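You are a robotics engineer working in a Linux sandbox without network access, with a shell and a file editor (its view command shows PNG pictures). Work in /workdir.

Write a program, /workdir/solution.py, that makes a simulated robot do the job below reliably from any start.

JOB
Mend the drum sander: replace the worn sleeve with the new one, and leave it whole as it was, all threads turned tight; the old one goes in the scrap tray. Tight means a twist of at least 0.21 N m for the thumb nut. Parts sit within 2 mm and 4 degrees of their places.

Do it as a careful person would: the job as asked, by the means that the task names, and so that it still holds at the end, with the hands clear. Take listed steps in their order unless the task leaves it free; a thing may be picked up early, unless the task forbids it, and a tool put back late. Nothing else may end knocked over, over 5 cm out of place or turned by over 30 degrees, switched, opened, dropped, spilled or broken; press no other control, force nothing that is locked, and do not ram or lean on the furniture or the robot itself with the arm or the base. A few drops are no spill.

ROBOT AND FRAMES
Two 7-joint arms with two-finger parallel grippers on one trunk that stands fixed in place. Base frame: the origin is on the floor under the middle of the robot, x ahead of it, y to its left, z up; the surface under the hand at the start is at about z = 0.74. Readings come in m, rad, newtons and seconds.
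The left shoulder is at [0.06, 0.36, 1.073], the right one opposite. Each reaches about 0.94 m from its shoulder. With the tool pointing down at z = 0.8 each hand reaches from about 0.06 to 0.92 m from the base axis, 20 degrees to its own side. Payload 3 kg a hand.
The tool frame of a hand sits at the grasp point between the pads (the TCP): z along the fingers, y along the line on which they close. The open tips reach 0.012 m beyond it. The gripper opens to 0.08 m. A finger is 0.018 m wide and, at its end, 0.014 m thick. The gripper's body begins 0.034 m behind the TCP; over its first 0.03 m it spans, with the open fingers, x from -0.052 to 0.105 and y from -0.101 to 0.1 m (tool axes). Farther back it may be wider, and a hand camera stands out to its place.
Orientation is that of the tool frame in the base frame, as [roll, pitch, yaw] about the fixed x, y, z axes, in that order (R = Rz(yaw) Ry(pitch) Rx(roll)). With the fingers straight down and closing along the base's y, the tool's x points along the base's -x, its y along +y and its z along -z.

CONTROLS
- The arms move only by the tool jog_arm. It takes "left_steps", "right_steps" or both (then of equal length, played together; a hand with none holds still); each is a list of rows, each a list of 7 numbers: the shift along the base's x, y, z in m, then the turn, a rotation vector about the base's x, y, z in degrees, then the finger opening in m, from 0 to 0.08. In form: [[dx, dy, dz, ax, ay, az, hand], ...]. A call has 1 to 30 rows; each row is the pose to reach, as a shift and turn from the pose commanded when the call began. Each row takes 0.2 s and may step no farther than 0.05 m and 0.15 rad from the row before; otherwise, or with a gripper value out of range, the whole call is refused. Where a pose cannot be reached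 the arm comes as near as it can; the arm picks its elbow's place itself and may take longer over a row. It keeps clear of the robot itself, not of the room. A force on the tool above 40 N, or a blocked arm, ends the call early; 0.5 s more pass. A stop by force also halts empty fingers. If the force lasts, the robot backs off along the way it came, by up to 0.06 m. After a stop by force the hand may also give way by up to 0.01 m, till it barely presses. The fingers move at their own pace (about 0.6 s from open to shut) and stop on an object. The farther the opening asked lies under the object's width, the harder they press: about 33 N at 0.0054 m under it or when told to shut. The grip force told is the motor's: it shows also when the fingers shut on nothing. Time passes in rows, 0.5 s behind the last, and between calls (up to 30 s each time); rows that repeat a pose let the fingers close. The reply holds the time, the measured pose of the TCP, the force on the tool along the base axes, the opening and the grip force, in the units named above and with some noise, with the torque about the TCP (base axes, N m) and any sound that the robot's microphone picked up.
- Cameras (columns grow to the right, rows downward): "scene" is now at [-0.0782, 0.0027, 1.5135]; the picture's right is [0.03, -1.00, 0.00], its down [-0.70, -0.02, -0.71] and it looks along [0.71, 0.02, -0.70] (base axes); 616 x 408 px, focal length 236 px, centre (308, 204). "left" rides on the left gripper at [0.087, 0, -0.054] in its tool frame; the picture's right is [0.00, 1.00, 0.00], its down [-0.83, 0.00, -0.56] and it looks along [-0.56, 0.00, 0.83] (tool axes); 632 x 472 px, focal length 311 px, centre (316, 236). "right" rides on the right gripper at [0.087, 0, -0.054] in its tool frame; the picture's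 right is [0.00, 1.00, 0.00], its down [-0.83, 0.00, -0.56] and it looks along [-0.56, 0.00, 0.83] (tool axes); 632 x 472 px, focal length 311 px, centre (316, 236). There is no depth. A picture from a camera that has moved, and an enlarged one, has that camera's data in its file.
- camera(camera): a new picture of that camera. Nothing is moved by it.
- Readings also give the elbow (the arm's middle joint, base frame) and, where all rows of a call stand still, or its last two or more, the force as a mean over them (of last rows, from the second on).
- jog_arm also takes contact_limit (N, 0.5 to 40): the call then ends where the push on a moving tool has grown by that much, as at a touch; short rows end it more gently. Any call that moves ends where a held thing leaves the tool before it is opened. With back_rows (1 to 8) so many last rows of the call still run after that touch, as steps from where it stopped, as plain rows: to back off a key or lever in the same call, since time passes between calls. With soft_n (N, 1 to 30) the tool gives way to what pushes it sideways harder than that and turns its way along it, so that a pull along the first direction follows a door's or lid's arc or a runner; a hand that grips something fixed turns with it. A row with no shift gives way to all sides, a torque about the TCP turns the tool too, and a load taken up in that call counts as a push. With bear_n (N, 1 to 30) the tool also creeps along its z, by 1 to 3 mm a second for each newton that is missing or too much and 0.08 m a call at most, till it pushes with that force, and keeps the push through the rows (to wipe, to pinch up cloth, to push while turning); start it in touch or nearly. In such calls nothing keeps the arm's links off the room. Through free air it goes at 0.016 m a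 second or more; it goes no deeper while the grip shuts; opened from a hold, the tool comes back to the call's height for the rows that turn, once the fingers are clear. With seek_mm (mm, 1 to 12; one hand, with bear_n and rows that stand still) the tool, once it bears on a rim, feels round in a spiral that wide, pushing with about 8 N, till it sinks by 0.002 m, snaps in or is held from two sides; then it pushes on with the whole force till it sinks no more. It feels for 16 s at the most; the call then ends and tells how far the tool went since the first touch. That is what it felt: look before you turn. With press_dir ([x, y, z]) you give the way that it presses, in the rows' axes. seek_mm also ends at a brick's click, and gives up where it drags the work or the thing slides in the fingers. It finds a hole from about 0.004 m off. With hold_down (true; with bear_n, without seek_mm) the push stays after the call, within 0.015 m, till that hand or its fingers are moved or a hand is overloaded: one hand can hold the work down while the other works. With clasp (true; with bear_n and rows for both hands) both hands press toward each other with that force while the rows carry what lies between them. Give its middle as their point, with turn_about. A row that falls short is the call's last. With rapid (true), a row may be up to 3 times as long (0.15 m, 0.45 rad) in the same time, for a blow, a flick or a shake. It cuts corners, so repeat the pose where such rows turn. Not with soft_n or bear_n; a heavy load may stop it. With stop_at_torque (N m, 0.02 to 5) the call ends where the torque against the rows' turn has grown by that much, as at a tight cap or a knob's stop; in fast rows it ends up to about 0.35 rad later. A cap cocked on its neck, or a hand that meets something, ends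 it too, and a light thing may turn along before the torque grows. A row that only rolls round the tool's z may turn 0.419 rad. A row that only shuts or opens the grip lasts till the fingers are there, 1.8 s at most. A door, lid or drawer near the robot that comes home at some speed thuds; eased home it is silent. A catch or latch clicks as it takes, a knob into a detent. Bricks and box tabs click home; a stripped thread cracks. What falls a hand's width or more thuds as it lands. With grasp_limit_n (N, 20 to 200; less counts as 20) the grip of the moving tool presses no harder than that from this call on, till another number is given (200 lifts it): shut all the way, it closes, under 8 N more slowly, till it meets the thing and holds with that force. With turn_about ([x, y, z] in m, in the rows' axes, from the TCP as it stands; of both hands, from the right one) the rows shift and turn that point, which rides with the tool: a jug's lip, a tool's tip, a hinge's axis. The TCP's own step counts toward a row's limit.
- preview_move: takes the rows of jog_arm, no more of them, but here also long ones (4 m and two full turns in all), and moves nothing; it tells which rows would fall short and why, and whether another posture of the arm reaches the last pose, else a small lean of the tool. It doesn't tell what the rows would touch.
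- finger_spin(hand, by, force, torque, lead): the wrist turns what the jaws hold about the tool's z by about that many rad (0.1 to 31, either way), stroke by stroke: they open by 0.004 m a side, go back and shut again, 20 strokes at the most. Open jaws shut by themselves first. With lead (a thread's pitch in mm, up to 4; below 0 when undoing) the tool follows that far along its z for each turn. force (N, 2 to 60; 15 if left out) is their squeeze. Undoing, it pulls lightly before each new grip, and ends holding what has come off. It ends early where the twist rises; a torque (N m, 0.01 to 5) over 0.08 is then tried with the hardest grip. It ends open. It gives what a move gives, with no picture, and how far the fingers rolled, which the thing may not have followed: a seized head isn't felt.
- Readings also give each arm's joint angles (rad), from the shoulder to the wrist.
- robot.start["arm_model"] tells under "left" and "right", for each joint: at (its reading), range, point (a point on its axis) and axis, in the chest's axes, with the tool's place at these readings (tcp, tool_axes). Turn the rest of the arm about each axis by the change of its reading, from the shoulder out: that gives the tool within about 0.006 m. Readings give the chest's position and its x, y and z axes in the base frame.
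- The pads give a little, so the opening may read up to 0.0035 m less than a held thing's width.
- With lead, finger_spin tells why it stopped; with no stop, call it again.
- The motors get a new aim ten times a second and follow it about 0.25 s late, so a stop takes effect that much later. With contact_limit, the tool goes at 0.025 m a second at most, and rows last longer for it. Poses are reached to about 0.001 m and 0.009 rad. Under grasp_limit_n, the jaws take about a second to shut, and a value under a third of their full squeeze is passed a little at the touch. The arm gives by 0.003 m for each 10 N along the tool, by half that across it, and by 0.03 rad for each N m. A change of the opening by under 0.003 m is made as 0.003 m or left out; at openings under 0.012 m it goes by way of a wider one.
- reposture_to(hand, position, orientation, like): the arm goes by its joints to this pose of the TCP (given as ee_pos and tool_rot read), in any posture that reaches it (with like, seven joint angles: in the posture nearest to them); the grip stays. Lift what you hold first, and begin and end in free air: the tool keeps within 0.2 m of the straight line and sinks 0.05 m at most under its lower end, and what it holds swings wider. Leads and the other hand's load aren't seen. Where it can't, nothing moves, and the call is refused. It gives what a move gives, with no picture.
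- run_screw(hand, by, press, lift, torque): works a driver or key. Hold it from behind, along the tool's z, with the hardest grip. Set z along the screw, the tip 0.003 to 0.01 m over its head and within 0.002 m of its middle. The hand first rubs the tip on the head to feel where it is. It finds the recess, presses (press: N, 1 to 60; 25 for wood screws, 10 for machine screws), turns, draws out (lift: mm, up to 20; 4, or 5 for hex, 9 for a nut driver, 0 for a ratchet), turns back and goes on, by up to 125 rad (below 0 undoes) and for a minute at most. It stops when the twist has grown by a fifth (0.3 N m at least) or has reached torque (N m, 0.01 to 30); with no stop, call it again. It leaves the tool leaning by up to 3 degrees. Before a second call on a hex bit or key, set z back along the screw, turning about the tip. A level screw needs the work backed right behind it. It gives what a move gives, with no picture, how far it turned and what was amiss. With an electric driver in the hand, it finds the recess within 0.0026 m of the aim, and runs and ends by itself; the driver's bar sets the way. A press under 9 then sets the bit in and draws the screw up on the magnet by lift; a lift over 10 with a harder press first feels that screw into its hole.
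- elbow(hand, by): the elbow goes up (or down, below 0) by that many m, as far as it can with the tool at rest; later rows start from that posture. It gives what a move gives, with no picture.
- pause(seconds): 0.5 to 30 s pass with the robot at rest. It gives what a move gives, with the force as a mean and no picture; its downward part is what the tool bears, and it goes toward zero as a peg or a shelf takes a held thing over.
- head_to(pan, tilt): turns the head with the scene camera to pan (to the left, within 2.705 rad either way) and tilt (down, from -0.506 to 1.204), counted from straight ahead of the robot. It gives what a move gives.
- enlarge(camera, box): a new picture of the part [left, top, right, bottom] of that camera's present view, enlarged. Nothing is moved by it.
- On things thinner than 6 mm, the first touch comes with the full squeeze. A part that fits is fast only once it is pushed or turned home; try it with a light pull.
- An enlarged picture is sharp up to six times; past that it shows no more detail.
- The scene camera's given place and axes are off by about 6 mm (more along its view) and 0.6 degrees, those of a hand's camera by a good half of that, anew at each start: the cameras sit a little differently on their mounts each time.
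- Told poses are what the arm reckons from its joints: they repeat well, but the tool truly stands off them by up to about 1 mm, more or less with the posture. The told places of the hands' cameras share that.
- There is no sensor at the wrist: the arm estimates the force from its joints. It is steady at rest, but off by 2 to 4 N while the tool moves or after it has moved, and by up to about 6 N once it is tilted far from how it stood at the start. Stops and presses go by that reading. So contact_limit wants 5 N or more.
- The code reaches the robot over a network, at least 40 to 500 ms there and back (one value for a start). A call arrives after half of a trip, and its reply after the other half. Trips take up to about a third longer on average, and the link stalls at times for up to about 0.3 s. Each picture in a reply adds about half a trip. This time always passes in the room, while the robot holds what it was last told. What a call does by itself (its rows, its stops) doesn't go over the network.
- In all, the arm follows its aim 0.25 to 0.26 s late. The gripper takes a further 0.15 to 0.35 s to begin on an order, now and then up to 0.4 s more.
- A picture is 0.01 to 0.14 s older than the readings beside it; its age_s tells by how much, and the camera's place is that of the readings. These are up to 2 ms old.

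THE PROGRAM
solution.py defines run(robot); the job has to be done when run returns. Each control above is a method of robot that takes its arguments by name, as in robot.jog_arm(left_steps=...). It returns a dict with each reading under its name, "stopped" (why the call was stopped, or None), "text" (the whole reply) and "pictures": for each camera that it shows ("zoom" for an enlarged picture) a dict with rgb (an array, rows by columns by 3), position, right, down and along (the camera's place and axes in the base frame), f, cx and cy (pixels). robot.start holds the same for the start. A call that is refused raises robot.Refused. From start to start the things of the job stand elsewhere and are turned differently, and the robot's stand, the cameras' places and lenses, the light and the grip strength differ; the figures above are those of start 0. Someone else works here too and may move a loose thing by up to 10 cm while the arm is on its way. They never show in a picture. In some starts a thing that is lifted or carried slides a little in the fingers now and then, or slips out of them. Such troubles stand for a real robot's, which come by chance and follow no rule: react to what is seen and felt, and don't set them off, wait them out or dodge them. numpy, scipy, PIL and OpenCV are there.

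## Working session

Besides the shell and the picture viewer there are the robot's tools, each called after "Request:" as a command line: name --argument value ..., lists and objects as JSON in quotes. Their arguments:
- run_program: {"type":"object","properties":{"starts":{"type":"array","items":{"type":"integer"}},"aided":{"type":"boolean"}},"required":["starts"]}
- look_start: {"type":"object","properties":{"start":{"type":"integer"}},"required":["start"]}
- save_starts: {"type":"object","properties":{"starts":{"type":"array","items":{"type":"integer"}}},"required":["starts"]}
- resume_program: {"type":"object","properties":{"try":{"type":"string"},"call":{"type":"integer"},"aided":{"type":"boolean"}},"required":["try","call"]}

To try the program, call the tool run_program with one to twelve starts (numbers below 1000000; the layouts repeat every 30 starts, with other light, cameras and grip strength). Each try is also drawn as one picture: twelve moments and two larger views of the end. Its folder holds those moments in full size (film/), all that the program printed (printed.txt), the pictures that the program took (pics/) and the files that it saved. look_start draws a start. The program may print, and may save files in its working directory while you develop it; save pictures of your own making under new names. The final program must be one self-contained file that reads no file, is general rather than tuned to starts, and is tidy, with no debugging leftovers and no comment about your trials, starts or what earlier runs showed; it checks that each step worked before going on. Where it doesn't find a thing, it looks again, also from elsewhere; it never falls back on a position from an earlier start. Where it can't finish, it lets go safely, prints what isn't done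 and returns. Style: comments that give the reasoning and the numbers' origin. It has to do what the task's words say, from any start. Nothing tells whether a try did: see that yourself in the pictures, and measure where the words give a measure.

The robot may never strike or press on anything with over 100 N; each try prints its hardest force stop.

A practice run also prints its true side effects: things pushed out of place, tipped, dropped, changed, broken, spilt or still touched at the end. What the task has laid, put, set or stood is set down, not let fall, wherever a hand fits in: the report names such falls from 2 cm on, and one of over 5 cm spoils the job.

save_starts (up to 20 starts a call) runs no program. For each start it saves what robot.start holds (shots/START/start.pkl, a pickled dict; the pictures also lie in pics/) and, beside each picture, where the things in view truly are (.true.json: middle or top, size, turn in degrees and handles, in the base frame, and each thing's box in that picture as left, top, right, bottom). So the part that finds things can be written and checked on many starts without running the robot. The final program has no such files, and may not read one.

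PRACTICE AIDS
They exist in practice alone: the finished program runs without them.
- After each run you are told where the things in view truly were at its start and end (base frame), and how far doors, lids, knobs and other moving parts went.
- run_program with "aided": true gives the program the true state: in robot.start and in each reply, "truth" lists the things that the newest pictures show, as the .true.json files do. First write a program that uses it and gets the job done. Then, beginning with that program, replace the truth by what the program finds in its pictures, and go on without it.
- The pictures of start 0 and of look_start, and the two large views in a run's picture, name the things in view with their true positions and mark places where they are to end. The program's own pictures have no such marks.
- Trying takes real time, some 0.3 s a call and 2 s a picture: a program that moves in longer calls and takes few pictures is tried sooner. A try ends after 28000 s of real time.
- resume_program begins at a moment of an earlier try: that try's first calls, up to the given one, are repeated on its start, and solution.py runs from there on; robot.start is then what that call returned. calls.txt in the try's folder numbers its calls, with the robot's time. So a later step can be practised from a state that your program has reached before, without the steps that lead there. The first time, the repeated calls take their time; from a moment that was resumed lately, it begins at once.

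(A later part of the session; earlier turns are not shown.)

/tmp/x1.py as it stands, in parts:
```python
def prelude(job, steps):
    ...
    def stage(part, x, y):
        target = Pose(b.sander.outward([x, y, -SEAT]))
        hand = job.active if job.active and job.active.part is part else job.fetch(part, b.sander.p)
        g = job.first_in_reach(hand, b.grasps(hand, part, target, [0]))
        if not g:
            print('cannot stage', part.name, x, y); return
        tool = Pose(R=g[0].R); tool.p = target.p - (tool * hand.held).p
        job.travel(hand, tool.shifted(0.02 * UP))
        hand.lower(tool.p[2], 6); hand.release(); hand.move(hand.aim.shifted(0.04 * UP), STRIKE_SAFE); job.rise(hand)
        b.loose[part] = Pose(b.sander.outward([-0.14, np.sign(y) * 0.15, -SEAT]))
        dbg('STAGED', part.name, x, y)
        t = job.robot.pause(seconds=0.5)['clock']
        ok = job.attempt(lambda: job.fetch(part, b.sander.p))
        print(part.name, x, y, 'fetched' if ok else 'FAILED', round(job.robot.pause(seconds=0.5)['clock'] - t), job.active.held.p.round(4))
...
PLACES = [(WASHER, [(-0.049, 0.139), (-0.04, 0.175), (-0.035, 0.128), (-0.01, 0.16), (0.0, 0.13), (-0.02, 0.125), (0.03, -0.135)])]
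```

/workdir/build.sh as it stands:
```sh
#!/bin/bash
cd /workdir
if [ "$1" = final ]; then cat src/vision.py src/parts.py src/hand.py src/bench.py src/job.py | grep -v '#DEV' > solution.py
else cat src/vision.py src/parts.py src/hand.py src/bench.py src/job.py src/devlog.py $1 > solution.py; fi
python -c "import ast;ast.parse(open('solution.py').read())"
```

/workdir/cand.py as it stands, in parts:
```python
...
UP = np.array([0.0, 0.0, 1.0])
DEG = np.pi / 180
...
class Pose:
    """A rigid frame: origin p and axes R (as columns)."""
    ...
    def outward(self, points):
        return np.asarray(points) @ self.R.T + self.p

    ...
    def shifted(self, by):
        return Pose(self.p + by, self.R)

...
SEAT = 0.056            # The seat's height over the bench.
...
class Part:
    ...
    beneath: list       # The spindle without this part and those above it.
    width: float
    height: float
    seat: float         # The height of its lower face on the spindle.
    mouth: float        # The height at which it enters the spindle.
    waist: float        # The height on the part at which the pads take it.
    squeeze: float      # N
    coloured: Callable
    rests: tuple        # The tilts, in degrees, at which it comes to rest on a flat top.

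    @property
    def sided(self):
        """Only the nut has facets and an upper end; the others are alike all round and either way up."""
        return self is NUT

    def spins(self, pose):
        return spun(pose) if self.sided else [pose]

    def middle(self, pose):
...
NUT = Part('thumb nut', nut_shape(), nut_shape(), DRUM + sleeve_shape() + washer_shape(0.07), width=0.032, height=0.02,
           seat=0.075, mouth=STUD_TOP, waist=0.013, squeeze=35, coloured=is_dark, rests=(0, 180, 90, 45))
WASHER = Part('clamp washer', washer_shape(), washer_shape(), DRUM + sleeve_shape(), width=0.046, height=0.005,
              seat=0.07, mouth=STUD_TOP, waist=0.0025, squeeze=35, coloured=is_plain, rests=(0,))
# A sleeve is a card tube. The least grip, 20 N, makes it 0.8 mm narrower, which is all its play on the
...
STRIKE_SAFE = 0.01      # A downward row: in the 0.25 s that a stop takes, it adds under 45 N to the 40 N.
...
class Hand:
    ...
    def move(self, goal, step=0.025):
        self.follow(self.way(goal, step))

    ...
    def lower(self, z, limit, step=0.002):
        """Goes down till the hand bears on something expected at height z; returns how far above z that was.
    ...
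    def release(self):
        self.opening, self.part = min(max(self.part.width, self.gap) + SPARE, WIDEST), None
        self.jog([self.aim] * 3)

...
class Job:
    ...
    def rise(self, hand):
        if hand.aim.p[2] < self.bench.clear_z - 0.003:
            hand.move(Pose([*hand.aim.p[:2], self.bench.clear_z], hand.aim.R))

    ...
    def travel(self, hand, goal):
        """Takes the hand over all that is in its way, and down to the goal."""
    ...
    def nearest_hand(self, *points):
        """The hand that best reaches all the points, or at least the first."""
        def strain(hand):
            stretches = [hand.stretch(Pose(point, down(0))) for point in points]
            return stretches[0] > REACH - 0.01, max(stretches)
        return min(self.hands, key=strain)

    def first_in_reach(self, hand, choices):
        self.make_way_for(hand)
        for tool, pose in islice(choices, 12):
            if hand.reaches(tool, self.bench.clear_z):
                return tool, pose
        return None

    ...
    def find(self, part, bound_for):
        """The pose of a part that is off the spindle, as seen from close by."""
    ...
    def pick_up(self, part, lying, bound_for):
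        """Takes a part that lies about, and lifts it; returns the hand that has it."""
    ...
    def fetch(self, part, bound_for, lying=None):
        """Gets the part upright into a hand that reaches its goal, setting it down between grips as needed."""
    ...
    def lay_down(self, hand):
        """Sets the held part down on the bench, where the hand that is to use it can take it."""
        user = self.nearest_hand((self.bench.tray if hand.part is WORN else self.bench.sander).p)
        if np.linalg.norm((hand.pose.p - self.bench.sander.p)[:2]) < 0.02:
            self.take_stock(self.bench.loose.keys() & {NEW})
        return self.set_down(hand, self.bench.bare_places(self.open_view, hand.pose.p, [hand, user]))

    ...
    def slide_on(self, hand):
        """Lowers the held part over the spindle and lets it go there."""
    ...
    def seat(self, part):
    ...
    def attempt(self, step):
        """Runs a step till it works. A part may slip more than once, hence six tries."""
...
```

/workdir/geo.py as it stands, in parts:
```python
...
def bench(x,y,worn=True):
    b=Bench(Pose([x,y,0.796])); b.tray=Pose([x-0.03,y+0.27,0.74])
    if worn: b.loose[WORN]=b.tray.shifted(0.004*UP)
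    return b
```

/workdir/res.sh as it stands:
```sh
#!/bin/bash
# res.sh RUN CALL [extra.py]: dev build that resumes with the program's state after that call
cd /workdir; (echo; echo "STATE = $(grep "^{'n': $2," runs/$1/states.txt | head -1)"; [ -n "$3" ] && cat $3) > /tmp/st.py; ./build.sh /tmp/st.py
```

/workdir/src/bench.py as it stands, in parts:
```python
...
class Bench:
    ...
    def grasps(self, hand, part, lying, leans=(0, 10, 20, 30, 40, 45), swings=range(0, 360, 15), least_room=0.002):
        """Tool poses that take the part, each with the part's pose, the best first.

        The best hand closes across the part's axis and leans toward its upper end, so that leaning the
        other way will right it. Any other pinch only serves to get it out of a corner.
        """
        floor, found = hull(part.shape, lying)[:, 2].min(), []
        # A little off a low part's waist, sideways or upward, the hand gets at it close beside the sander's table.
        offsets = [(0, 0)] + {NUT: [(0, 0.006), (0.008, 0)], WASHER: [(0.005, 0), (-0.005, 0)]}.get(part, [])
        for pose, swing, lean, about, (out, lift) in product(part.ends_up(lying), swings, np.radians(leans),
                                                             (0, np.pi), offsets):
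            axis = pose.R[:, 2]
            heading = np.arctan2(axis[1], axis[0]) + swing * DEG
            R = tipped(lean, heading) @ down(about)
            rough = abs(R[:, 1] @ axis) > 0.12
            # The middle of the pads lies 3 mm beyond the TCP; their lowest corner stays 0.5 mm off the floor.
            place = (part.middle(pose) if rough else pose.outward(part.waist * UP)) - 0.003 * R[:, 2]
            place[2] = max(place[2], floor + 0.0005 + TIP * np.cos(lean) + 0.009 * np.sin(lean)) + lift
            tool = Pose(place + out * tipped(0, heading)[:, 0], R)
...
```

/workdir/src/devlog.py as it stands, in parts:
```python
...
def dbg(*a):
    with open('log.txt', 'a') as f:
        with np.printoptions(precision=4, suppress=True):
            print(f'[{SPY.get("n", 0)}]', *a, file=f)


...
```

```bash
cd /workdir && python - <<'EOF'
s=open('src/bench.py').read()
old=s[s.index("        # A little off a low part's waist"):s.index("        for pose, swing, lean, about, (out, lift)")]
s=s.replace(old,'')
s=s.replace("""(0, np.pi), offsets):""","""(0, np.pi), [(0, 0), *part.off_waist]):""")
open('src/bench.py','w').write(s)
s=open('src/parts.py').read()
s=s.replace("""at which it comes to rest on a flat top.
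""","""at which it comes to rest on a flat top.
    off_waist: tuple = ()   # Shifts of the grip, toward its lean and upward, that still hold it; for tight corners.
""")
s=s.replace("""coloured=is_dark, rests=(0, 180, 90, 45))""","""coloured=is_dark, rests=(0, 180, 90, 45),
           off_waist=((0, 0.006), (0, 0.01), (0.008, 0)))""")
s=s.replace("""coloured=is_plain, rests=(0,))""","""coloured=is_plain, rests=(0,),
              off_waist=((0.005, 0), (-0.005, 0)))""")
open('src/parts.py','w').write(s)
EOF
cat src/{vision,parts,hand,bench,job}.py | grep -v '#DEV' > cand.py; sed -n '/def grasps/,/return \[(tool/p' src/bench.py
cat > x_tight.py <<'EOF'


def prelude(job, steps):
    b = job.bench
    def stage(part, x, y):
        target = Pose(b.sander.outward([x, y, -SEAT]))
        if job.active and job.active.part: job.lay_down(job.active)
        hand = job.nearest_hand(target.p)
        lying = job.find(part, target.p)
        g = job.first_in_reach(hand, b.grasps(hand, part, target))
        if not g:
            print('cannot stage', part.name, x, y); return
        b.grasps = lambda h, p, l: [(g[0].shifted(l.p - target.p), l)] if h is hand else []
        try: job.pick_up(part, lying, target.p)
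        finally: del b.grasps
        tool = g[0]
        job.travel(hand, tool.shifted(0.02 * UP))
        hand.lower(tool.p[2], 6); hand.release(); hand.move(hand.aim.shifted(0.04 * UP), STRIKE_SAFE); job.rise(hand)
        b.loose[part] = Pose(b.sander.outward([x - 0.07, y - 0.03, -SEAT]))
        dbg('STAGED', part.name, x, y)
        t = job.robot.pause(seconds=0.5)['clock']
        ok = job.attempt(lambda: job.fetch(part, b.sander.p))
        print(part.name, x, y, 'fetched' if ok else 'FAILED', round(job.robot.pause(seconds=0.5)['clock'] - t), job.active.held.p.round(4), (job.active.held.R[:2, 2] / DEG).round())
    for part, places in PLACES:
        for x, y in places:
            job.attempt(lambda: stage(part, x, y))
        job.attempt(lambda: job.active.part and job.slide_on(job.active))
        job.attempt(lambda: part is WASHER and job.seat(WASHER))
    return steps[1:]
EOF
cp x_tight.py /tmp/x1.py; echo "PLACES = [(WASHER, [(0.058, -0.265), (0.055, -0.36), (0.055, -0.21)]), (NUT, [(0.065, -0.265), (0.06, -0.2), (0.058, -0.155), (0.07, -0.145)])]" >> /tmp/x1.py; grep STEP runs/056_start729/log.txt
```

```text
    def grasps(self, hand, part, lying, leans=(0, 10, 20, 30, 40, 45), swings=range(0, 360, 15), least_room=0.002):
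        """Tool poses that take the part, each with the part's pose, the best first.

        The best hand closes across the part's axis and leans toward its upper end, so that leaning the
        other way will right it. Any other pinch only serves to get it out of a corner.
        """
        floor, found = hull(part.shape, lying)[:, 2].min(), []
        for pose, swing, lean, about, (out, lift) in product(part.ends_up(lying), swings, np.radians(leans),
                                                             (0, np.pi), [(0, 0), *part.off_waist]):
            axis = pose.R[:, 2]
            heading = np.arctan2(axis[1], axis[0]) + swing * DEG
            R = tipped(lean, heading) @ down(about)
            rough = abs(R[:, 1] @ axis) > 0.12
            # The middle of the pads lies 3 mm beyond the TCP; their lowest corner stays 0.5 mm off the floor.
            place = (part.middle(pose) if rough else pose.outward(part.waist * UP)) - 0.003 * R[:, 2]
            place[2] = max(place[2], floor + 0.0005 + TIP * np.cos(lean) + 0.009 * np.sin(lean)) + lift
            tool = Pose(place + out * tipped(0, heading)[:, 0], R)
            opening = round(part.opening(pose, tool), 3)
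            yaw = 60 + wrapped(hand.inward * (heading + about) / DEG - 60, 360)
            if opening < WIDEST + 0.007 and min(YAWS) - 1 < yaw < max(YAWS) + 1:
                room = min(self.room(hand, tool * Pose(-back * UP), part, floor, min(opening, WIDEST))
                           for back in (0, 0.04))
                if room > least_room:
                    # 5 degrees askew in the fingers weigh as much as 9 mm less room; the yaw only breaks ties.
                    cost = (angle_between(axis, -R[:, 2]) - 10 * room + 30 * np.hypot(out, lift)
                            + abs(yaw - WORK_YAW) / 2000)
                    found.append(((rough, cost), tool, pose))
        return [(tool, pose) for _, tool, pose in sorted(found, key=lambda grasp: grasp[0])]
[3] STEP find the sander
[41] STEP take off the thumb nut
[88] STEP take off the washer
[113] STEP put the worn sleeve in the scrap tray
[146] STEP put on the new sleeve
[174] STEP put on the washer
[205] STEP screw the thumb nut tight
[264] STEP take the hands clear
```

```bash
cd /workdir && ./res.sh 056_start729 174 /tmp/x1.py
```

```text
(no output)
```

Request:
resume_program --try "056_start729" --call 174

```text
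start 729: the program ran to its end; ended at 1543 s after 489 calls; force stops 1, the hardest at 40 N; side effects: none; picture: runs/057_start729/film.png
truly, at the start (base frame, m): new sleeve middle [0.532, -0.209, 0.775], turned -63.0 degrees; clamp washer middle [0.7, -0.005, 0.868], turned -90.0 degrees; thumb nut middle [0.7, -0.005, 0.881], turned -90.0 degrees; worn sleeve middle [0.7, -0.005, 0.831], turned -90.0 degrees; scrap tray top [0.67, 0.265, 0.744], turned -90.0 degrees; drum sander middle [0.727, -0.005, 0.813], turned -90.0 degrees; scrap tray middle [0.67, 0.265, 0.755], turned -90.0 degrees; mailer leaflet middle [0.883, -0.395, 0.873], turned 90.0 degrees
truly, at the end (base frame, m): new sleeve middle [0.699, -0.004, 0.831], turned -63.0 degrees; clamp washer middle [0.7, -0.004, 0.868], turned -34.0 degrees; thumb nut middle [0.7, -0.005, 0.881], turned -54.0 degrees; worn sleeve middle [0.671, 0.264, 0.779], turned -75.0 degrees; scrap tray top [0.67, 0.265, 0.744], turned -90.0 degrees; scrap tray middle [0.67, 0.265, 0.755], turned -90.0 degrees
truly, parts that move: white mailer tuck flap turns from 90 (shut) to 0 (open) degrees: -0 at the start, -0 to -0 on the way, -0 at the end; white mailer lid turns from 90 (shut) to 0 (open) degrees: -0 at the start, -0 to -0 on the way, -0 at the end; white mailer left lid wing turns from 90 (shut) to 0 (open) degrees: 0 at the start, 0 to 0 on the way, 0 at the end; white mailer right lid wing turns from 90 (shut) to 0 (open) degrees: 0 at the start, 0 to 0 on the way, 0 at the end; white mailer back wall turns from 90 (shut) to 0 (open) degrees: -0 at the start, -0 to -0 on the way, -0 at the end; white mailer left back ear turns from 90 (shut) to 0 (open) degrees: 0 at the start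, 0 to 0 on the way, 0 at the end; white mailer right back ear turns from 90 (shut) to 0 (open) degrees: 0 at the start, 0 to 0 on the way, 0 at the end; white mailer left inner wall turns from 90 (shut) to 0 (open) degrees: 0 at the start, 0 to 0 on the way, 0 at the end
clamp washer 0.058 -0.265 fetched 70 [0.0018 0.0001 0.0128] [-10.  -0.]
clamp washer 0.055 -0.36 fetched 66 [0.0014 0.     0.0128] [-10.  -1.]
clamp washer 0.055 -0.21 fetched 36 [0.0018 0.0001 0.0133] [-10.  -0.]
Trouble: the fingers met something on the way to the thumb nut
Trouble: the fingers met something on the way to the thumb nut
Trouble: the fingers met something on the way to the thumb nut
Trouble: the fingers met something on the way to the thumb nut
Trouble: the fingers met something on the way to the thumb nut
Trouble: the fingers met something on the way to the thumb nut
Trouble: the fingers met something on the way to the thumb nut
Trouble: the fingers met something on the way to the thumb nut
Trouble: the fingers met something on the way to the thumb nut
thumb nut 0.06 -0.2 fetched 68 [-0.0002  0.      0.0157] [-0.  0.]
thumb nut 0.058 -0.155 fetched 27 [0.003  0.0004 0.0254] [-10.   0.]
cannot stage thumb nut 0.07 -0.145
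Done: the new sleeve is on, the thumb nut is tight, and the worn sleeve is in the scrap tray.
```

```bash
cd /workdir && grep -n -B1 "TROUBLE" runs/057_start729/log.txt | grep feel | cut -c1-170; grep -n "STAGED\|40 N\|force limit\|above" runs/057_start729/log.txt | cut -c1-330; grep -n "stopped" runs/057_start729/log.txt | grep -v "changed by as much\|torque" | cut -c1-330
```

```text
204-[401] 889 r feel<grip<pick_up [0.6922, -0.1856, 0.7682] lean [  1.  -30.1] yaw -0 F [-1.2, -2.1, 2.4] Mz 0.28 gap 0.0449 0.1 ["stopped in row 8 (right hand): the forc
214-[412] 913 r feel<grip<pick_up [0.6897, -0.1839, 0.77] lean [ -0.4 -29.9] yaw -0 F [0.5, -1.0, 1.2] Mz 0.24 gap 0.0449 0.0 ["stopped in row 6 (right hand): the force o
224-[423] 938 r feel<grip<pick_up [0.6908, -0.1834, 0.769] lean [  0.4 -29.9] yaw 0 F [-0.3, 0.0, 2.8] Mz -0.03 gap 0.0449 0.0 ["stopped in row 8 (right hand): the force 
234-[434] 962 r feel<grip<pick_up [0.69, -0.1846, 0.7701] lean [ -0.3 -30.1] yaw 0 F [-1.5, -0.6, 3.2] Mz 0.17 gap 0.0449 0.0 ["stopped in row 7 (right hand): the force o
244-[445] 987 r feel<grip<pick_up [0.6904, -0.1839, 0.7694] lean [  0.1 -30. ] yaw 0 F [-1.7, -2.6, 1.6] Mz 0.24 gap 0.0449 0.0 ["stopped in row 7 (right hand): the force
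254-[456] 1012 r feel<grip<pick_up [0.6893, -0.1841, 0.7693] lean [  0.3 -30. ] yaw 0 F [-1.2, 0.8, 1.3] Mz 0.15 gap 0.0449 0.1 ["stopped in row 7 (right hand): the force
264-[467] 1036 r feel<grip<pick_up [0.6985, -0.1848, 0.7612] lean [ -0.4 -10.2] yaw 0 F [0.1, -0.4, 3.1] Mz -0.01 gap 0.0449 0.0 ["stopped in row 7 (right hand): the forc
274-[478] 1060 r feel<grip<pick_up [0.6991, -0.1845, 0.7609] lean [ -0.2 -10.2] yaw -0 F [-0.7, 0.3, 0.3] Mz 0.08 gap 0.0449 0.1 ["stopped in row 7 (right hand): the forc
284-[489] 1083 r feel<grip<pick_up [0.6973, -0.1844, 0.7612] lean [-0.5 -9.6] yaw -0 F [0.4, 0.5, 2.3] Mz 0.1 gap 0.0449 0.1 ['stops so far: 1, the hardest at 40 N', 'sto
21:[201] STAGED clamp washer 0.058 -0.265
90:[277] STAGED clamp washer 0.055 -0.36
160:[354] STAGED clamp washer 0.055 -0.21
284:[489] 1083 r feel<grip<pick_up [0.6973, -0.1844, 0.7612] lean [-0.5 -9.6] yaw -0 F [0.4, 0.5, 2.3] Mz 0.1 gap 0.0449 0.1 ['stops so far: 1, the hardest at 40 N', 'stopped in row 7 (right hand): the force on the tool passed its limit at 40 N (the readings are from after the stop); the commande']
286:[490] 1085 r follow<move<rise [0.6971, -0.1843, 0.9663] lean [-0.6 -9.7] yaw -0 F [-0.3, 0.5, 1.7] Mz 0.06 gap 0.0449 0.1 ['stops so far: 1, the hardest at 40 N']
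288:[492] 1091 r follow<move<travel [0.7025, -0.1851, 0.9662] lean [-0.1 -0.1] yaw 45 F [0.3, -1.2, 2.2] Mz 0.2 gap 0.0449 0.1 ['stops so far: 1, the hardest at 40 N']
290:[496] 1098 r follow<move<travel [0.6946, -0.184, 0.9668] lean [-0.2 -9.9] yaw -0 F [-0.3, -1.5, 0.3] Mz 0.2 gap 0.0449 0.0 ['stops so far: 1, the hardest at 40 N']
291:[497] 1102 r follow<move<travel [0.6938, -0.1843, 0.7922] lean [-0.2 -9.9] yaw 0 F [0.6, -0.1, 1.6] Mz 0.0 gap 0.0449 0.0 ['stops so far: 1, the hardest at 40 N']
293:[499] 1104 r follow<move<pick_up [0.6945, -0.1845, 0.7837] lean [-0.2 -9.9] yaw 0 F [1.1, -0.9, 1.3] Mz 0.08 gap 0.0449 0.0 ['stops so far: 1, the hardest at 40 N']
294:[500] 1106 r feel<grip<pick_up [0.6989, -0.1836, 0.7599] lean [  0.4 -10. ] yaw 0 F [-0.4, 0.5, 5.5] Mz 0.21 gap 0.0449 0.1 ['stops so far: 1, the hardest at 40 N']
295:[501] 1106 r settle<grip<pick_up [0.699, -0.183, 0.7589] lean [  1. -10.] yaw 0 F [-2.7, 0.7, 8.7] Mz 0.26 gap 0.0449 0.1 ['stops so far: 1, the hardest at 40 N']
296:[502] 1108 r settle<grip<pick_up [0.6993, -0.1828, 0.7585] lean [  1.5 -10.1] yaw 0 F [-4.2, 1.3, 12.4] Mz 0.33 gap 0.0449 0.0 ['stops so far: 1, the hardest at 40 N']
297:[503] 1108 r settle<grip<pick_up [0.6995, -0.1825, 0.758] lean [  1.9 -10.1] yaw 0 F [-4.1, 2.7, 14.5] Mz 0.37 gap 0.0449 0.0 ['stops so far: 1, the hardest at 40 N']
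298:[504] 1110 r shut<grip<pick_up [0.6996, -0.1825, 0.7579] lean [  2.  -10.3] yaw 0 F [-3.9, 2.1, 15.9] Mz 0.31 gap 0.031 37.3 ['stops so far: 1, the hardest at 40 N']
299:[505] 1111 r follow<move<pick_up [0.6952, -0.1867, 0.7748] lean [ -0.3 -10. ] yaw -0 F [0.8, -1.3, 1.1] Mz 0.12 gap 0.031 36.8 ['stops so far: 1, the hardest at 40 N']
300:[506] 1113 r follow<travel<stage [0.7618, -0.2042, 0.7755] lean [ -0.2 -10. ] yaw -0 F [-2.9, 0.4, 2.6] Mz 0.13 gap 0.031 36.8 ['stops so far: 1, the hardest at 40 N']
301:[507] 1117 r feel<lower<stage [0.7622, -0.2045, 0.7575] lean [ -0.1 -10.3] yaw 0 F [-1.1, -1.2, 1.9] Mz 0.18 gap 0.0309 36.9 ['stops so far: 1, the hardest at 40 N', "stopped in row 13 (right hand): the force on the tool changed by as much as was asked; the commanded pose now lies on the row's li"]
302:[508] 1118 r feel<lower<stage [0.7622, -0.2044, 0.7574] lean [ -0.1 -10.2] yaw -0 F [-0.7, -1.2, 1.6] Mz 0.15 gap 0.0309 37.1 ['stops so far: 1, the hardest at 40 N', "stopped in row 4 (right hand): the force on the tool changed by as much as was asked; the commanded pose now lies on the row's lin"]
303:[509] 1120 r release<stage<<lambda> [0.7623, -0.2044, 0.7574] lean [ -0.1 -10.2] yaw -0 F [-0.7, -1.2, 1.5] Mz 0.14 gap 0.0459 0.1 ['stops so far: 1, the hardest at 40 N']
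304:[510] 1122 r follow<move<stage [0.762, -0.2045, 0.7977] lean [ -0.  -10.3] yaw -0 F [-0.6, 0.5, 2.1] Mz 0.05 gap 0.0459 0.0 ['stops so far: 1, the hardest at 40 N']
305:[511] 1124 r follow<move<rise [0.7619, -0.2042, 0.9664] lean [ -0.1 -10.2] yaw -0 F [0.2, 0.0, 0.6] Mz 0.03 gap 0.0459 0.0 ['stops so far: 1, the hardest at 40 N']
306:[511] STAGED thumb nut 0.06 -0.2
307:[513] 1127 r follow<move<travel [0.62, -0.2046, 0.9664] lean [ -0.  -10.3] yaw -0 F [-3.4, 0.2, 1.2] Mz 0.06 gap 0.0459 0.0 ['stops so far: 1, the hardest at 40 N']
308:[514] 1130 r follow<move<travel [0.6194, -0.2344, 0.9661] lean [-0.3  0. ] yaw 45 F [-0.2, 0.3, 1.5] Mz 0.15 gap 0.0459 0.1 ['stops so far: 1, the hardest at 40 N']
309:[515] 1131 r follow<move<travel [0.6922, -0.2345, 0.9658] lean [-0.2  0.1] yaw 45 F [0.2, -0.4, -0.4] Mz 0.08 gap 0.0459 0.0 ['stops so far: 1, the hardest at 40 N']
312:[518] 1139 r follow<move<travel [0.6908, -0.274, 0.9663] lean [-0.3  0. ] yaw 45 F [-0.6, -0.1, 1.7] Mz 0.06 gap 0.0459 0.1 ['stops so far: 1, the hardest at 40 N']
314:[521] 1146 r follow<move<travel [0.7478, -0.206, 0.9666] lean [  4.1 -19.5] yaw 12 F [-0.7, -1.5, 2.6] Mz 0.17 gap 0.0459 0.0 ['stops so far: 1, the hardest at 40 N']
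315:[522] 1150 r follow<move<travel [0.7477, -0.2062, 0.7919] lean [  4.1 -19.5] yaw 12 F [-0.3, -2.2, 1.0] Mz 0.2 gap 0.0459 0.0 ['stops so far: 1, the hardest at 40 N']
317:[524] 1152 r follow<move<pick_up [0.7509, -0.2061, 0.7845] lean [  4.1 -19.5] yaw 12 F [-0.5, -0.5, -0.7] Mz 0.17 gap 0.0459 0.1 ['stops so far: 1, the hardest at 40 N']
318:[525] 1154 r feel<grip<pick_up [0.76, -0.2038, 0.7573] lean [  4.1 -19.5] yaw 12 F [1.1, -0.2, 0.3] Mz 0.16 gap 0.0459 0.0 ['stops so far: 1, the hardest at 40 N']
319:[526] 1155 r settle<grip<pick_up [0.761, -0.2054, 0.7565] lean [  4.1 -19.5] yaw 12 F [0.5, -0.3, 0.1] Mz 0.11 gap 0.0459 0.0 ['stops so far: 1, the hardest at 40 N']
320:[527] 1156 r settle<grip<pick_up [0.7611, -0.2041, 0.7553] lean [  4.1 -19.5] yaw 12 F [0.0, -0.1, 0.6] Mz 0.1 gap 0.0459 0.1 ['stops so far: 1, the hardest at 40 N']
321:[528] 1157 r settle<grip<pick_up [0.7615, -0.2046, 0.7553] lean [  4.1 -19.5] yaw 12 F [-0.6, -1.8, 0.4] Mz 0.18 gap 0.0459 0.0 ['stops so far: 1, the hardest at 40 N']
322:[529] 1158 r shut<grip<pick_up [0.7615, -0.2045, 0.7553] lean [  4.1 -19.5] yaw 12 F [-0.6, -1.7, 0.5] Mz 0.17 gap 0.0295 37.1 ['stops so far: 1, the hardest at 40 N']
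323:[530] 1159 r follow<move<pick_up [0.7522, -0.2072, 0.7806] lean [  4.1 -19.5] yaw 12 F [-0.9, 0.4, 1.6] Mz 0.13 gap 0.0295 37.2 ['stops so far: 1, the hardest at 40 N']
325:[533] 1162 r follow<travel<set_down [0.6643, -0.2351, 0.7793] lean [ 14.1 -14. ] yaw 45 F [-2.3, -0.9, 0.0] Mz 0.06 gap 0.0295 37.3 ['stops so far: 1, the hardest at 40 N']
327:[535] 1166 r feel<lower<set_down [0.665, -0.2346, 0.7551] lean [ 14.1 -14. ] yaw 45 F [-0.6, -0.2, 1.8] Mz 0.14 gap 0.0295 37.3 ['stops so far: 1, the hardest at 40 N', "stopped in row 15 (right hand): the force on the tool changed by as much as was asked; the commanded pose now lies on the row's li"]
328:[536] 1168 r release<set_down<lay_down [0.6644, -0.2352, 0.7552] lean [ 14.  -14.1] yaw 45 F [0.5, 0.5, 1.6] Mz 0.11 gap 0.0456 0.0 ['stops so far: 1, the hardest at 40 N']
329:[537] 1170 r follow<move<set_down [0.6641, -0.2359, 0.7948] lean [ 14.  -14.1] yaw 45 F [1.0, -3.1, 2.5] Mz 0.25 gap 0.0456 0.1 ['stops so far: 1, the hardest at 40 N']
330:[538] 1172 r follow<move<rise [0.6641, -0.2356, 0.9661] lean [ 14.  -14.1] yaw 45 F [-0.6, 1.0, 0.4] Mz 0.14 gap 0.0456 0.1 ['stops so far: 1, the hardest at 40 N']
331:[539] 1173 r follow<move<travel [0.6646, -0.2355, 0.9664] lean [ 0.1 -0.1] yaw 45 F [-0.9, -0.3, 0.3] Mz 0.12 gap 0.0456 0.1 ['stops so far: 1, the hardest at 40 N']
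333:[542] 1182 r follow<move<travel [0.6644, -0.2364, 0.7897] lean [0. 0.] yaw 46 F [-1.8, 0.2, 1.6] Mz 0.19 gap 0.0456 0.0 ['stops so far: 1, the hardest at 40 N']
335:[544] 1184 r follow<move<pick_up [0.6638, -0.2359, 0.7818] lean [0. 0.] yaw 46 F [-0.2, -2.7, 1.5] Mz 0.09 gap 0.0456 0.0 ['stops so far: 1, the hardest at 40 N']
336:[545] 1186 r feel<grip<pick_up [0.6639, -0.236, 0.7579] lean [0. 0.] yaw 46 F [-1.2, 0.3, 2.2] Mz 0.14 gap 0.0456 0.2 ['stops so far: 1, the hardest at 40 N']
337:[546] 1186 r settle<grip<pick_up [0.6641, -0.2351, 0.7565] lean [0. 0.] yaw 46 F [-1.1, 0.6, 2.0] Mz 0.18 gap 0.0456 0.1 ['stops so far: 1, the hardest at 40 N']
338:[547] 1188 r settle<grip<pick_up [0.665, -0.2351, 0.7551] lean [0. 0.] yaw 46 F [-1.1, 1.3, 2.1] Mz 0.21 gap 0.0456 0.1 ['stops so far: 1, the hardest at 40 N']
339:[548] 1188 r settle<grip<pick_up [0.6651, -0.2351, 0.7552] lean [0. 0.] yaw 46 F [-1.0, 1.3, 2.0] Mz 0.22 gap 0.0456 0.2 ['stops so far: 1, the hardest at 40 N']
340:[549] 1190 r shut<grip<pick_up [0.6652, -0.2351, 0.7559] lean [0. 0.] yaw 46 F [0.3, 0.1, 3.2] Mz 0.06 gap 0.0291 36.7 ['stops so far: 1, the hardest at 40 N']
341:[550] 1191 r follow<move<pick_up [0.6645, -0.2352, 0.7808] lean [0. 0.] yaw 46 F [0.5, 0.9, 3.7] Mz 0.04 gap 0.0291 37.0 ['stops so far: 1, the hardest at 40 N']
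343:[554] 1194 r follow<travel<set_down [0.659, -0.2355, 0.7797] lean [0. 0.] yaw 45 F [1.4, 0.8, 3.5] Mz 0.16 gap 0.0291 37.1 ['stops so far: 1, the hardest at 40 N']
345:[556] 1198 r feel<lower<set_down [0.6598, -0.2357, 0.756] lean [0. 0.] yaw 45 F [-0.4, -0.4, 3.7] Mz 0.12 gap 0.0291 37.2 ['stops so far: 1, the hardest at 40 N', "stopped in row 15 (right hand): the force on the tool changed by as much as was asked; the commanded pose now lies on the row's li"]
346:[557] 1199 r release<set_down<lay_down [0.6598, -0.2357, 0.756] lean [0. 0.] yaw 45 F [-0.3, -0.3, 3.5] Mz 0.12 gap 0.046 0.0 ['stops so far: 1, the hardest at 40 N']
347:[558] 1201 r follow<move<set_down [0.659, -0.2356, 0.7959] lean [0. 0.] yaw 45 F [-0.1, 0.2, 0.7] Mz 0.08 gap 0.046 0.1 ['stops so far: 1, the hardest at 40 N']
348:[559] 1206 r follow<move<travel [0.6597, -0.2343, 0.9668] lean [0. 0.] yaw 45 F [-0.5, -1.3, 0.8] Mz 0.08 gap 0.046 0.1 ['stops so far: 1, the hardest at 40 N']
350:[561] 1208 r follow<move<travel [0.6597, -0.2355, 0.9666] lean [0. 0.] yaw 45 F [-0.7, -0.6, 0.8] Mz 0.05 gap 0.046 0.0 ['stops so far: 1, the hardest at 40 N']
352:[565] 1215 r follow<move<travel [0.6548, -0.2366, 0.966] lean [ 2.6 -9.6] yaw 15 F [1.3, -0.6, 0.5] Mz 0.21 gap 0.046 0.0 ['stops so far: 1, the hardest at 40 N']
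353:[566] 1219 r follow<move<travel [0.655, -0.2371, 0.7921] lean [ 2.6 -9.6] yaw 15 F [-0.4, 0.8, 2.5] Mz 0.21 gap 0.046 0.0 ['stops so far: 1, the hardest at 40 N']
355:[568] 1220 r follow<move<pick_up [0.655, -0.2368, 0.7838] lean [ 2.6 -9.6] yaw 15 F [-0.2, -1.1, 1.8] Mz 0.3 gap 0.046 0.0 ['stops so far: 1, the hardest at 40 N']
356:[569] 1222 r feel<grip<pick_up [0.6585, -0.236, 0.7683] lean [ 2.6 -9.6] yaw 15 F [0.0, -0.2, 0.7] Mz 0.11 gap 0.046 0.1 ['stops so far: 1, the hardest at 40 N']
357:[570] 1223 r settle<grip<pick_up [0.6582, -0.2359, 0.7662] lean [ 2.6 -9.6] yaw 15 F [0.8, 0.7, 1.8] Mz 0.1 gap 0.046 0.1 ['stops so far: 1, the hardest at 40 N']
358:[571] 1224 r settle<grip<pick_up [0.6593, -0.236, 0.7649] lean [ 2.6 -9.6] yaw 15 F [-0.3, -0.3, 0.6] Mz 0.08 gap 0.046 0.0 ['stops so far: 1, the hardest at 40 N']
359:[572] 1225 r settle<grip<pick_up [0.6595, -0.236, 0.7662] lean [ 2.6 -9.6] yaw 15 F [0.1, -0.3, 0.7] Mz 0.11 gap 0.046 0.1 ['stops so far: 1, the hardest at 40 N']
360:[573] 1226 r shut<grip<pick_up [0.6594, -0.236, 0.7661] lean [ 2.6 -9.6] yaw 15 F [0.1, -0.4, 0.7] Mz 0.1 gap 0.0306 36.8 ['stops so far: 1, the hardest at 40 N']
361:[574] 1228 r follow<move<pick_up [0.655, -0.2365, 0.7911] lean [ 2.6 -9.6] yaw 15 F [-0.3, 0.0, 1.7] Mz 0.13 gap 0.0306 36.9 ['stops so far: 1, the hardest at 40 N']
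362:[575] 1231 r follow<travel<stage [0.7584, -0.1587, 0.785] lean [ 2.6 -9.6] yaw 15 F [-0.7, -0.9, 3.1] Mz 0.12 gap 0.0306 37.5 ['stops so far: 1, the hardest at 40 N']
363:[576] 1234 r feel<lower<stage [0.7591, -0.1593, 0.7662] lean [ 2.6 -9.6] yaw 15 F [-0.6, -1.7, 3.6] Mz 0.14 gap 0.0306 36.9 ['stops so far: 1, the hardest at 40 N', "stopped in row 13 (right hand): the force on the tool changed by as much as was asked; the commanded pose now lies on the row's li"]
364:[577] 1235 r release<stage<<lambda> [0.7592, -0.1593, 0.7662] lean [ 2.6 -9.6] yaw 15 F [-0.4, -1.7, 3.3] Mz 0.13 gap 0.0456 0.0 ['stops so far: 1, the hardest at 40 N']
365:[578] 1237 r follow<move<stage [0.759, -0.1595, 0.8062] lean [ 2.6 -9.6] yaw 15 F [-1.2, 2.2, -0.5] Mz 0.12 gap 0.0456 0.1 ['stops so far: 1, the hardest at 40 N']
366:[579] 1239 r follow<move<rise [0.7583, -0.159, 0.9665] lean [ 2.6 -9.6] yaw 15 F [-0.7, 0.6, 1.4] Mz 0.03 gap 0.0456 0.1 ['stops so far: 1, the hardest at 40 N']
367:[579] STAGED thumb nut 0.058 -0.155
368:[581] 1243 r follow<move<travel [0.6895, -0.1901, 0.9659] lean [ 0.3 -0.1] yaw 45 F [-0.2, 0.2, 2.6] Mz 0.13 gap 0.0456 0.1 ['stops so far: 1, the hardest at 40 N']
371:[584] 1248 r follow<move<travel [0.6914, -0.2297, 0.9662] lean [-0.1 -0.1] yaw 45 F [0.1, 0.0, 0.8] Mz 0.08 gap 0.0456 0.0 ['stops so far: 1, the hardest at 40 N']
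373:[587] 1255 r follow<move<travel [0.7551, -0.1587, 0.9656] lean [  1.5 -10.1] yaw 8 F [0.0, 1.7, -0.2] Mz 0.17 gap 0.0456 0.0 ['stops so far: 1, the hardest at 40 N']
374:[588] 1259 r follow<move<travel [0.7547, -0.1587, 0.7915] lean [  1.5 -10.1] yaw 9 F [0.2, 0.5, 1.0] Mz 0.06 gap 0.0456 0.0 ['stops so far: 1, the hardest at 40 N']
376:[590] 1261 r follow<move<pick_up [0.7555, -0.1593, 0.7834] lean [  1.5 -10.1] yaw 8 F [-0.6, -2.0, 1.3] Mz 0.17 gap 0.0456 0.1 ['stops so far: 1, the hardest at 40 N']
377:[591] 1262 r feel<grip<pick_up [0.758, -0.1586, 0.7677] lean [  1.5 -10.1] yaw 8 F [-1.8, -0.8, 1.9] Mz 0.1 gap 0.0456 0.0 ['stops so far: 1, the hardest at 40 N']
378:[592] 1263 r settle<grip<pick_up [0.7588, -0.1594, 0.7657] lean [  1.5 -10.1] yaw 8 F [0.2, -1.2, 1.7] Mz 0.14 gap 0.0456 0.0 ['stops so far: 1, the hardest at 40 N']
379:[593] 1265 r shut<grip<pick_up [0.7587, -0.1595, 0.7656] lean [  1.5 -10.1] yaw 8 F [0.2, -1.2, 1.6] Mz 0.14 gap 0.0298 37.8 ['stops so far: 1, the hardest at 40 N']
380:[594] 1266 r follow<move<pick_up [0.7547, -0.1608, 0.791] lean [  1.5 -10.1] yaw 8 F [-0.1, -1.1, 0.9] Mz 0.12 gap 0.0298 37.0 ['stops so far: 1, the hardest at 40 N']
382:[598] 1271 r follow<travel<set_down [0.6596, -0.1457, 0.7895] lean [ 9.6 -2.6] yaw 75 F [0.8, 0.1, 0.5] Mz 0.18 gap 0.0298 37.2 ['stops so far: 1, the hardest at 40 N']
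384:[600] 1275 r feel<lower<set_down [0.66, -0.1457, 0.7656] lean [ 9.6 -2.6] yaw 75 F [-0.4, 0.3, 0.7] Mz 0.19 gap 0.0298 37.3 ['stops so far: 1, the hardest at 40 N', "stopped in row 15 (right hand): the force on the tool changed by as much as was asked; the commanded pose now lies on the row's li"]
385:[601] 1276 r release<set_down<lay_down [0.6601, -0.1457, 0.7657] lean [ 9.6 -2.6] yaw 75 F [-0.4, 0.2, 0.7] Mz 0.19 gap 0.0457 0.0 ['stops so far: 1, the hardest at 40 N']
386:[602] 1278 r follow<move<set_down [0.6595, -0.1462, 0.8054] lean [ 9.6 -2.6] yaw 75 F [-0.2, -2.2, 0.0] Mz 0.04 gap 0.0457 0.1 ['stops so far: 1, the hardest at 40 N']
387:[603] 1280 r follow<move<rise [0.6594, -0.1464, 0.9668] lean [ 9.6 -2.6] yaw 75 F [0.0, 0.5, 2.1] Mz 0.16 gap 0.0457 0.1 ['stops so far: 1, the hardest at 40 N']
388:[604] 1283 r follow<move<travel [0.6594, -0.145, 0.9662] lean [0.1 0.1] yaw 45 F [0.0, -0.6, 0.9] Mz 0.12 gap 0.0457 0.1 ['stops so far: 1, the hardest at 40 N']
390:[606] 1285 r follow<move<travel [0.6604, -0.1449, 0.9662] lean [0.1 0.1] yaw 45 F [0.4, -1.4, 1.9] Mz 0.07 gap 0.0457 0.0 ['stops so far: 1, the hardest at 40 N']
393:[608] 1291 r follow<move<travel [0.6604, -0.1449, 0.9663] lean [0.1 0.1] yaw 45 F [0.4, -1.4, 1.9] Mz 0.07 gap 0.0457 0.1 ['stops so far: 1, the hardest at 40 N']
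395:[611] 1297 r follow<move<travel [0.6602, -0.1457, 0.9661] lean [0.  0.1] yaw 81 F [-0.1, 0.4, 2.5] Mz 0.11 gap 0.0457 0.0 ['stops so far: 1, the hardest at 40 N']
396:[612] 1301 r follow<move<travel [0.6603, -0.1457, 0.7891] lean [0.  0.1] yaw 81 F [-1.6, 0.8, 0.5] Mz 0.08 gap 0.0457 0.1 ['stops so far: 1, the hardest at 40 N']
398:[614] 1303 r follow<move<pick_up [0.6595, -0.1454, 0.7815] lean [-0. -0.] yaw 81 F [-1.7, -0.1, 1.0] Mz 0.23 gap 0.0457 0.1 ['stops so far: 1, the hardest at 40 N']
399:[615] 1305 r feel<grip<pick_up [0.6603, -0.1452, 0.758] lean [0.  0.1] yaw 81 F [1.5, -0.8, 0.7] Mz 0.13 gap 0.0457 0.0 ['stops so far: 1, the hardest at 40 N']
400:[616] 1306 r settle<grip<pick_up [0.6592, -0.145, 0.7557] lean [0.  0.1] yaw 81 F [1.7, -1.2, 0.6] Mz 0.04 gap 0.0457 0.1 ['stops so far: 1, the hardest at 40 N']
401:[617] 1307 r settle<grip<pick_up [0.6601, -0.1451, 0.7559] lean [0.  0.1] yaw 81 F [1.1, -0.5, 0.1] Mz 0.2 gap 0.0457 0.1 ['stops so far: 1, the hardest at 40 N']
402:[618] 1308 r shut<grip<pick_up [0.6601, -0.1451, 0.7559] lean [0.  0.1] yaw 81 F [1.2, -0.5, 0.0] Mz 0.19 gap 0.0307 36.3 ['stops so far: 1, the hardest at 40 N']
403:[619] 1309 r follow<move<pick_up [0.6606, -0.1447, 0.7807] lean [0.  0.1] yaw 81 F [0.1, -0.4, 0.9] Mz 0.11 gap 0.0307 36.9 ['stops so far: 1, the hardest at 40 N']
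405:[621] 1316 r follow<travel<find_spindle [0.6998, -0.0053, 0.9324] lean [ 0.3 -0.1] yaw 45 F [2.0, 0.0, 1.2] Mz 0.16 gap 0.0307 36.9 ['stops so far: 1, the hardest at 40 N']
409:[624] 1318 r follow<move<slide_on [0.6998, -0.0054, 0.9325] lean [ 0.3 -0.1] yaw 45 F [2.0, 0.0, 1.1] Mz 0.15 gap 0.0307 36.5 ['stops so far: 1, the hardest at 40 N']
410:[625] 1320 r feel<slide_on<put_on [0.6996, -0.0049, 0.9056] lean [ 0.3 -0.1] yaw 45 F [-0.5, -2.1, 2.0] Mz 0.23 gap 0.0307 37.2 ['stops so far: 1, the hardest at 40 N']
411:[626] 1321 r settle<slide_on<put_on [0.6997, -0.0049, 0.906] lean [ 0.3 -0.1] yaw 45 F [-0.3, -2.1, 2.0] Mz 0.23 gap 0.0307 36.8 ['stops so far: 1, the hardest at 40 N']
412:[627] 1322 r settle<slide_on<put_on [0.7009, -0.0038, 0.9059] lean [ 0.3 -0.1] yaw 45 F [0.3, -1.4, 2.2] Mz 0.26 gap 0.0307 36.6 ['stops so far: 1, the hardest at 40 N']
413:[628] 1323 r settle<slide_on<put_on [0.7009, -0.0051, 0.906] lean [ 0.3 -0.1] yaw 45 F [0.1, -1.2, 2.3] Mz 0.15 gap 0.0307 36.4 ['stops so far: 1, the hardest at 40 N']
414:[629] 1325 r feel<lower<slide_on [0.6999, -0.0049, 0.8943] lean [ 0.2 -0.2] yaw 45 F [-0.3, -0.7, 2.3] Mz 0.13 gap 0.0307 36.0 ['stops so far: 1, the hardest at 40 N', "stopped in row 10 (right hand): the force on the tool changed by as much as was asked; the commanded pose now lies on the row's li"]
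416:[630] 1327 r release<slide_on<put_on [0.6999, -0.005, 0.8943] lean [ 0.2 -0.2] yaw 45 F [-0.2, -0.7, 2.4] Mz 0.13 gap 0.0457 0.1 ['stops so far: 1, the hardest at 40 N']
417:[631] 1328 r follow<move<slide_on [0.7003, -0.0051, 0.9295] lean [ 0.2 -0.2] yaw 45 F [0.5, -1.1, 2.0] Mz 0.13 gap 0.0457 0.1 ['stops so far: 1, the hardest at 40 N']
418:[632] 1329 r follow<move<travel [0.7004, -0.004, 0.9239] lean [0.3 0.3] yaw 45 F [1.1, 1.5, 1.7] Mz 0.1 gap 0.0457 0.1 ['stops so far: 1, the hardest at 40 N']
420:[634] 1331 r follow<move<face_flats [0.7005, -0.0046, 0.8958] lean [-0.2  0.4] yaw 28 F [1.2, -0.1, 2.4] Mz 0.13 gap 0.0457 0.1 ['stops so far: 1, the hardest at 40 N']
421:[635] 1332 r settle<face_flats<screw_on_nut [0.6997, -0.0045, 0.8961] lean [-0.2  0.4] yaw 28 F [2.0, 0.0, 1.9] Mz 0.14 gap 0.0457 0.0 ['stops so far: 1, the hardest at 40 N']
422:[636] 1398 r spin<screw_on_nut<attempt [0.7, -0.0054, 0.8933] lean [ 0.3 -0.2] yaw -62 F [0.0, 0.7, 1.1] Mz 0.15 gap 0.0464 0.0 ['stops so far: 1, the hardest at 40 N', 'fingers rolled: 17.279', 'strokes: 7']
423:[637] 1402 r follow<move<look_at_nut [0.701, -0.0047, 0.9245] lean [-0.1 -0.2] yaw 45 F [0.5, -1.2, 3.5] Mz 0.16 gap 0.0464 0.0 ['stops so far: 1, the hardest at 40 N']
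424:[638] 1404 r follow<move<travel [0.7008, -0.0042, 0.9246] lean [-0.1 -0.2] yaw 45 F [0.1, -1.3, 3.1] Mz 0.12 gap 0.0464 0.0 ['stops so far: 1, the hardest at 40 N']
426:[640] 1405 r follow<move<face_flats [0.7003, -0.0045, 0.8925] lean [-0. -0.] yaw 42 F [-0.2, -1.2, 2.2] Mz 0.12 gap 0.0464 0.1 ['stops so far: 1, the hardest at 40 N']
427:[641] 1406 r settle<face_flats<screw_on_nut [0.6993, -0.0045, 0.8923] lean [-0. -0.] yaw 42 F [-0.2, -1.5, 2.3] Mz 0.18 gap 0.0464 0.0 ['stops so far: 1, the hardest at 40 N']
428:[642] 1473 r spin<screw_on_nut<attempt [0.6998, -0.005, 0.8899] lean [0.2 0.3] yaw -78 F [1.2, -0.3, 3.2] Mz 0.2 gap 0.048 0.1 ['stops so far: 1, the hardest at 40 N', 'fingers rolled: 17.802', 'strokes: 7']
429:[643] 1478 r follow<move<look_at_nut [0.7009, -0.0052, 0.9239] lean [-0.3 -0.1] yaw 45 F [1.2, 0.7, 0.9] Mz 0.09 gap 0.045 0.0 ['stops so far: 1, the hardest at 40 N']
430:[644] 1479 r follow<move<travel [0.7008, -0.0051, 0.9238] lean [-0.3 -0. ] yaw 45 F [1.2, 0.8, 1.0] Mz 0.08 gap 0.045 0.1 ['stops so far: 1, the hardest at 40 N']
432:[646] 1481 r follow<move<face_flats [0.7005, -0.0049, 0.8887] lean [-0.3  0.1] yaw 31 F [0.3, -0.4, 1.3] Mz 0.2 gap 0.045 0.1 ['stops so far: 1, the hardest at 40 N']
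433:[647] 1482 r settle<face_flats<screw_on_nut [0.6993, -0.0051, 0.8888] lean [-0.3  0. ] yaw 31 F [-0.1, 0.2, 0.3] Mz 0.11 gap 0.045 0.1 ['stops so far: 1, the hardest at 40 N']
434:[648] 1483 r settle<face_flats<screw_on_nut [0.6993, -0.0051, 0.8886] lean [-0.3  0.1] yaw 31 F [-0.2, 0.2, 0.3] Mz 0.1 gap 0.045 0.0 ['stops so far: 1, the hardest at 40 N']
435:[649] 1484 r settle<face_flats<screw_on_nut [0.6993, -0.0051, 0.8887] lean [-0.3  0.1] yaw 31 F [-0.2, 0.2, 0.3] Mz 0.1 gap 0.045 0.1 ['stops so far: 1, the hardest at 40 N']
436:[650] 1512 r spin<screw_on_nut<attempt [0.6995, -0.0051, 0.889] lean [-0.   0.2] yaw 16 F [-0.8, 0.0, 2.8] Mz 0.18 gap 0.0484 0.0 ['stops so far: 1, the hardest at 40 N', 'fingers rolled: 4.294', 'strokes: 4', 'stopped: the twist at the wrist rose to the torque asked for']
437:[651] 1514 r follow<move<look_at_nut [0.701, -0.0042, 0.9243] lean [-0.1  0. ] yaw 45 F [1.6, 0.9, -1.0] Mz 0.05 gap 0.0454 0.0 ['stops so far: 1, the hardest at 40 N']
438:[652] 1515 r follow<move<travel [0.7009, -0.0041, 0.9241] lean [-0.1  0. ] yaw 45 F [1.6, 1.0, -1.0] Mz 0.06 gap 0.0454 0.2 ['stops so far: 1, the hardest at 40 N']
440:[654] 1516 r follow<move<face_flats [0.6998, -0.0043, 0.8875] lean [-0.1  0. ] yaw 40 F [0.8, 0.5, 1.8] Mz 0.17 gap 0.0454 0.2 ['stops so far: 1, the hardest at 40 N']
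441:[655] 1518 r settle<face_flats<screw_on_nut [0.7, -0.0044, 0.8878] lean [-0.1  0. ] yaw 40 F [0.8, 0.5, 1.9] Mz 0.18 gap 0.0454 0.1 ['stops so far: 1, the hardest at 40 N']
442:[656] 1518 r settle<face_flats<screw_on_nut [0.6999, -0.0055, 0.889] lean [-0.1  0. ] yaw 40 F [0.1, -0.6, 1.0] Mz 0.08 gap 0.0454 0.1 ['stops so far: 1, the hardest at 40 N']
443:[657] 1520 r settle<face_flats<screw_on_nut [0.6998, -0.0042, 0.888] lean [-0.1  0. ] yaw 40 F [0.6, -0.8, 1.9] Mz 0.17 gap 0.0454 0.1 ['stops so far: 1, the hardest at 40 N']
444:[658] 1534 r spin<screw_on_nut<attempt [0.6999, -0.0045, 0.888] lean [-0.1  0.1] yaw 12 F [0.7, -0.5, 0.3] Mz 0.15 gap 0.0484 0.0 ['stops so far: 1, the hardest at 40 N', 'fingers rolled: 0.384', 'strokes: 2', 'stopped: the twist at the wrist rose to the torque asked for']
445:[659] 1536 r follow<move<look_at_nut [0.7008, -0.0052, 0.9246] lean [-0.1 -0.2] yaw 44 F [0.1, -0.9, 1.4] Mz 0.11 gap 0.0454 0.1 ['stops so far: 1, the hardest at 40 N']
446:[660] 1536 r follow<move<travel [0.7007, -0.005, 0.9244] lean [-0.1 -0.2] yaw 44 F [0.1, -0.9, 1.3] Mz 0.12 gap 0.0454 0.1 ['stops so far: 1, the hardest at 40 N']
449:[662] 1538 r follow<move<rise [0.7005, -0.0043, 0.9663] lean [ 0.  -0.1] yaw 44 F [-0.2, 0.8, 0.4] Mz 0.17 gap 0.0454 0.1 ['stops so far: 1, the hardest at 40 N']
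450:[663] 1543 r follow<move<travel [0.4498, -0.4202, 1.0804] lean [ 0.1 -0.2] yaw -0 F [0.4, 1.5, 2.1] Mz 0.07 gap 0.0454 0.1 ['stops so far: 1, the hardest at 40 N']
284:[489] 1083 r feel<grip<pick_up [0.6973, -0.1844, 0.7612] lean [-0.5 -9.6] yaw -0 F [0.4, 0.5, 2.3] Mz 0.1 gap 0.0449 0.1 ['stops so far: 1, the hardest at 40 N', 'stopped in row 7 (right hand): the force on the tool passed its limit at 40 N (the readings are from after the stop); the commande']
```

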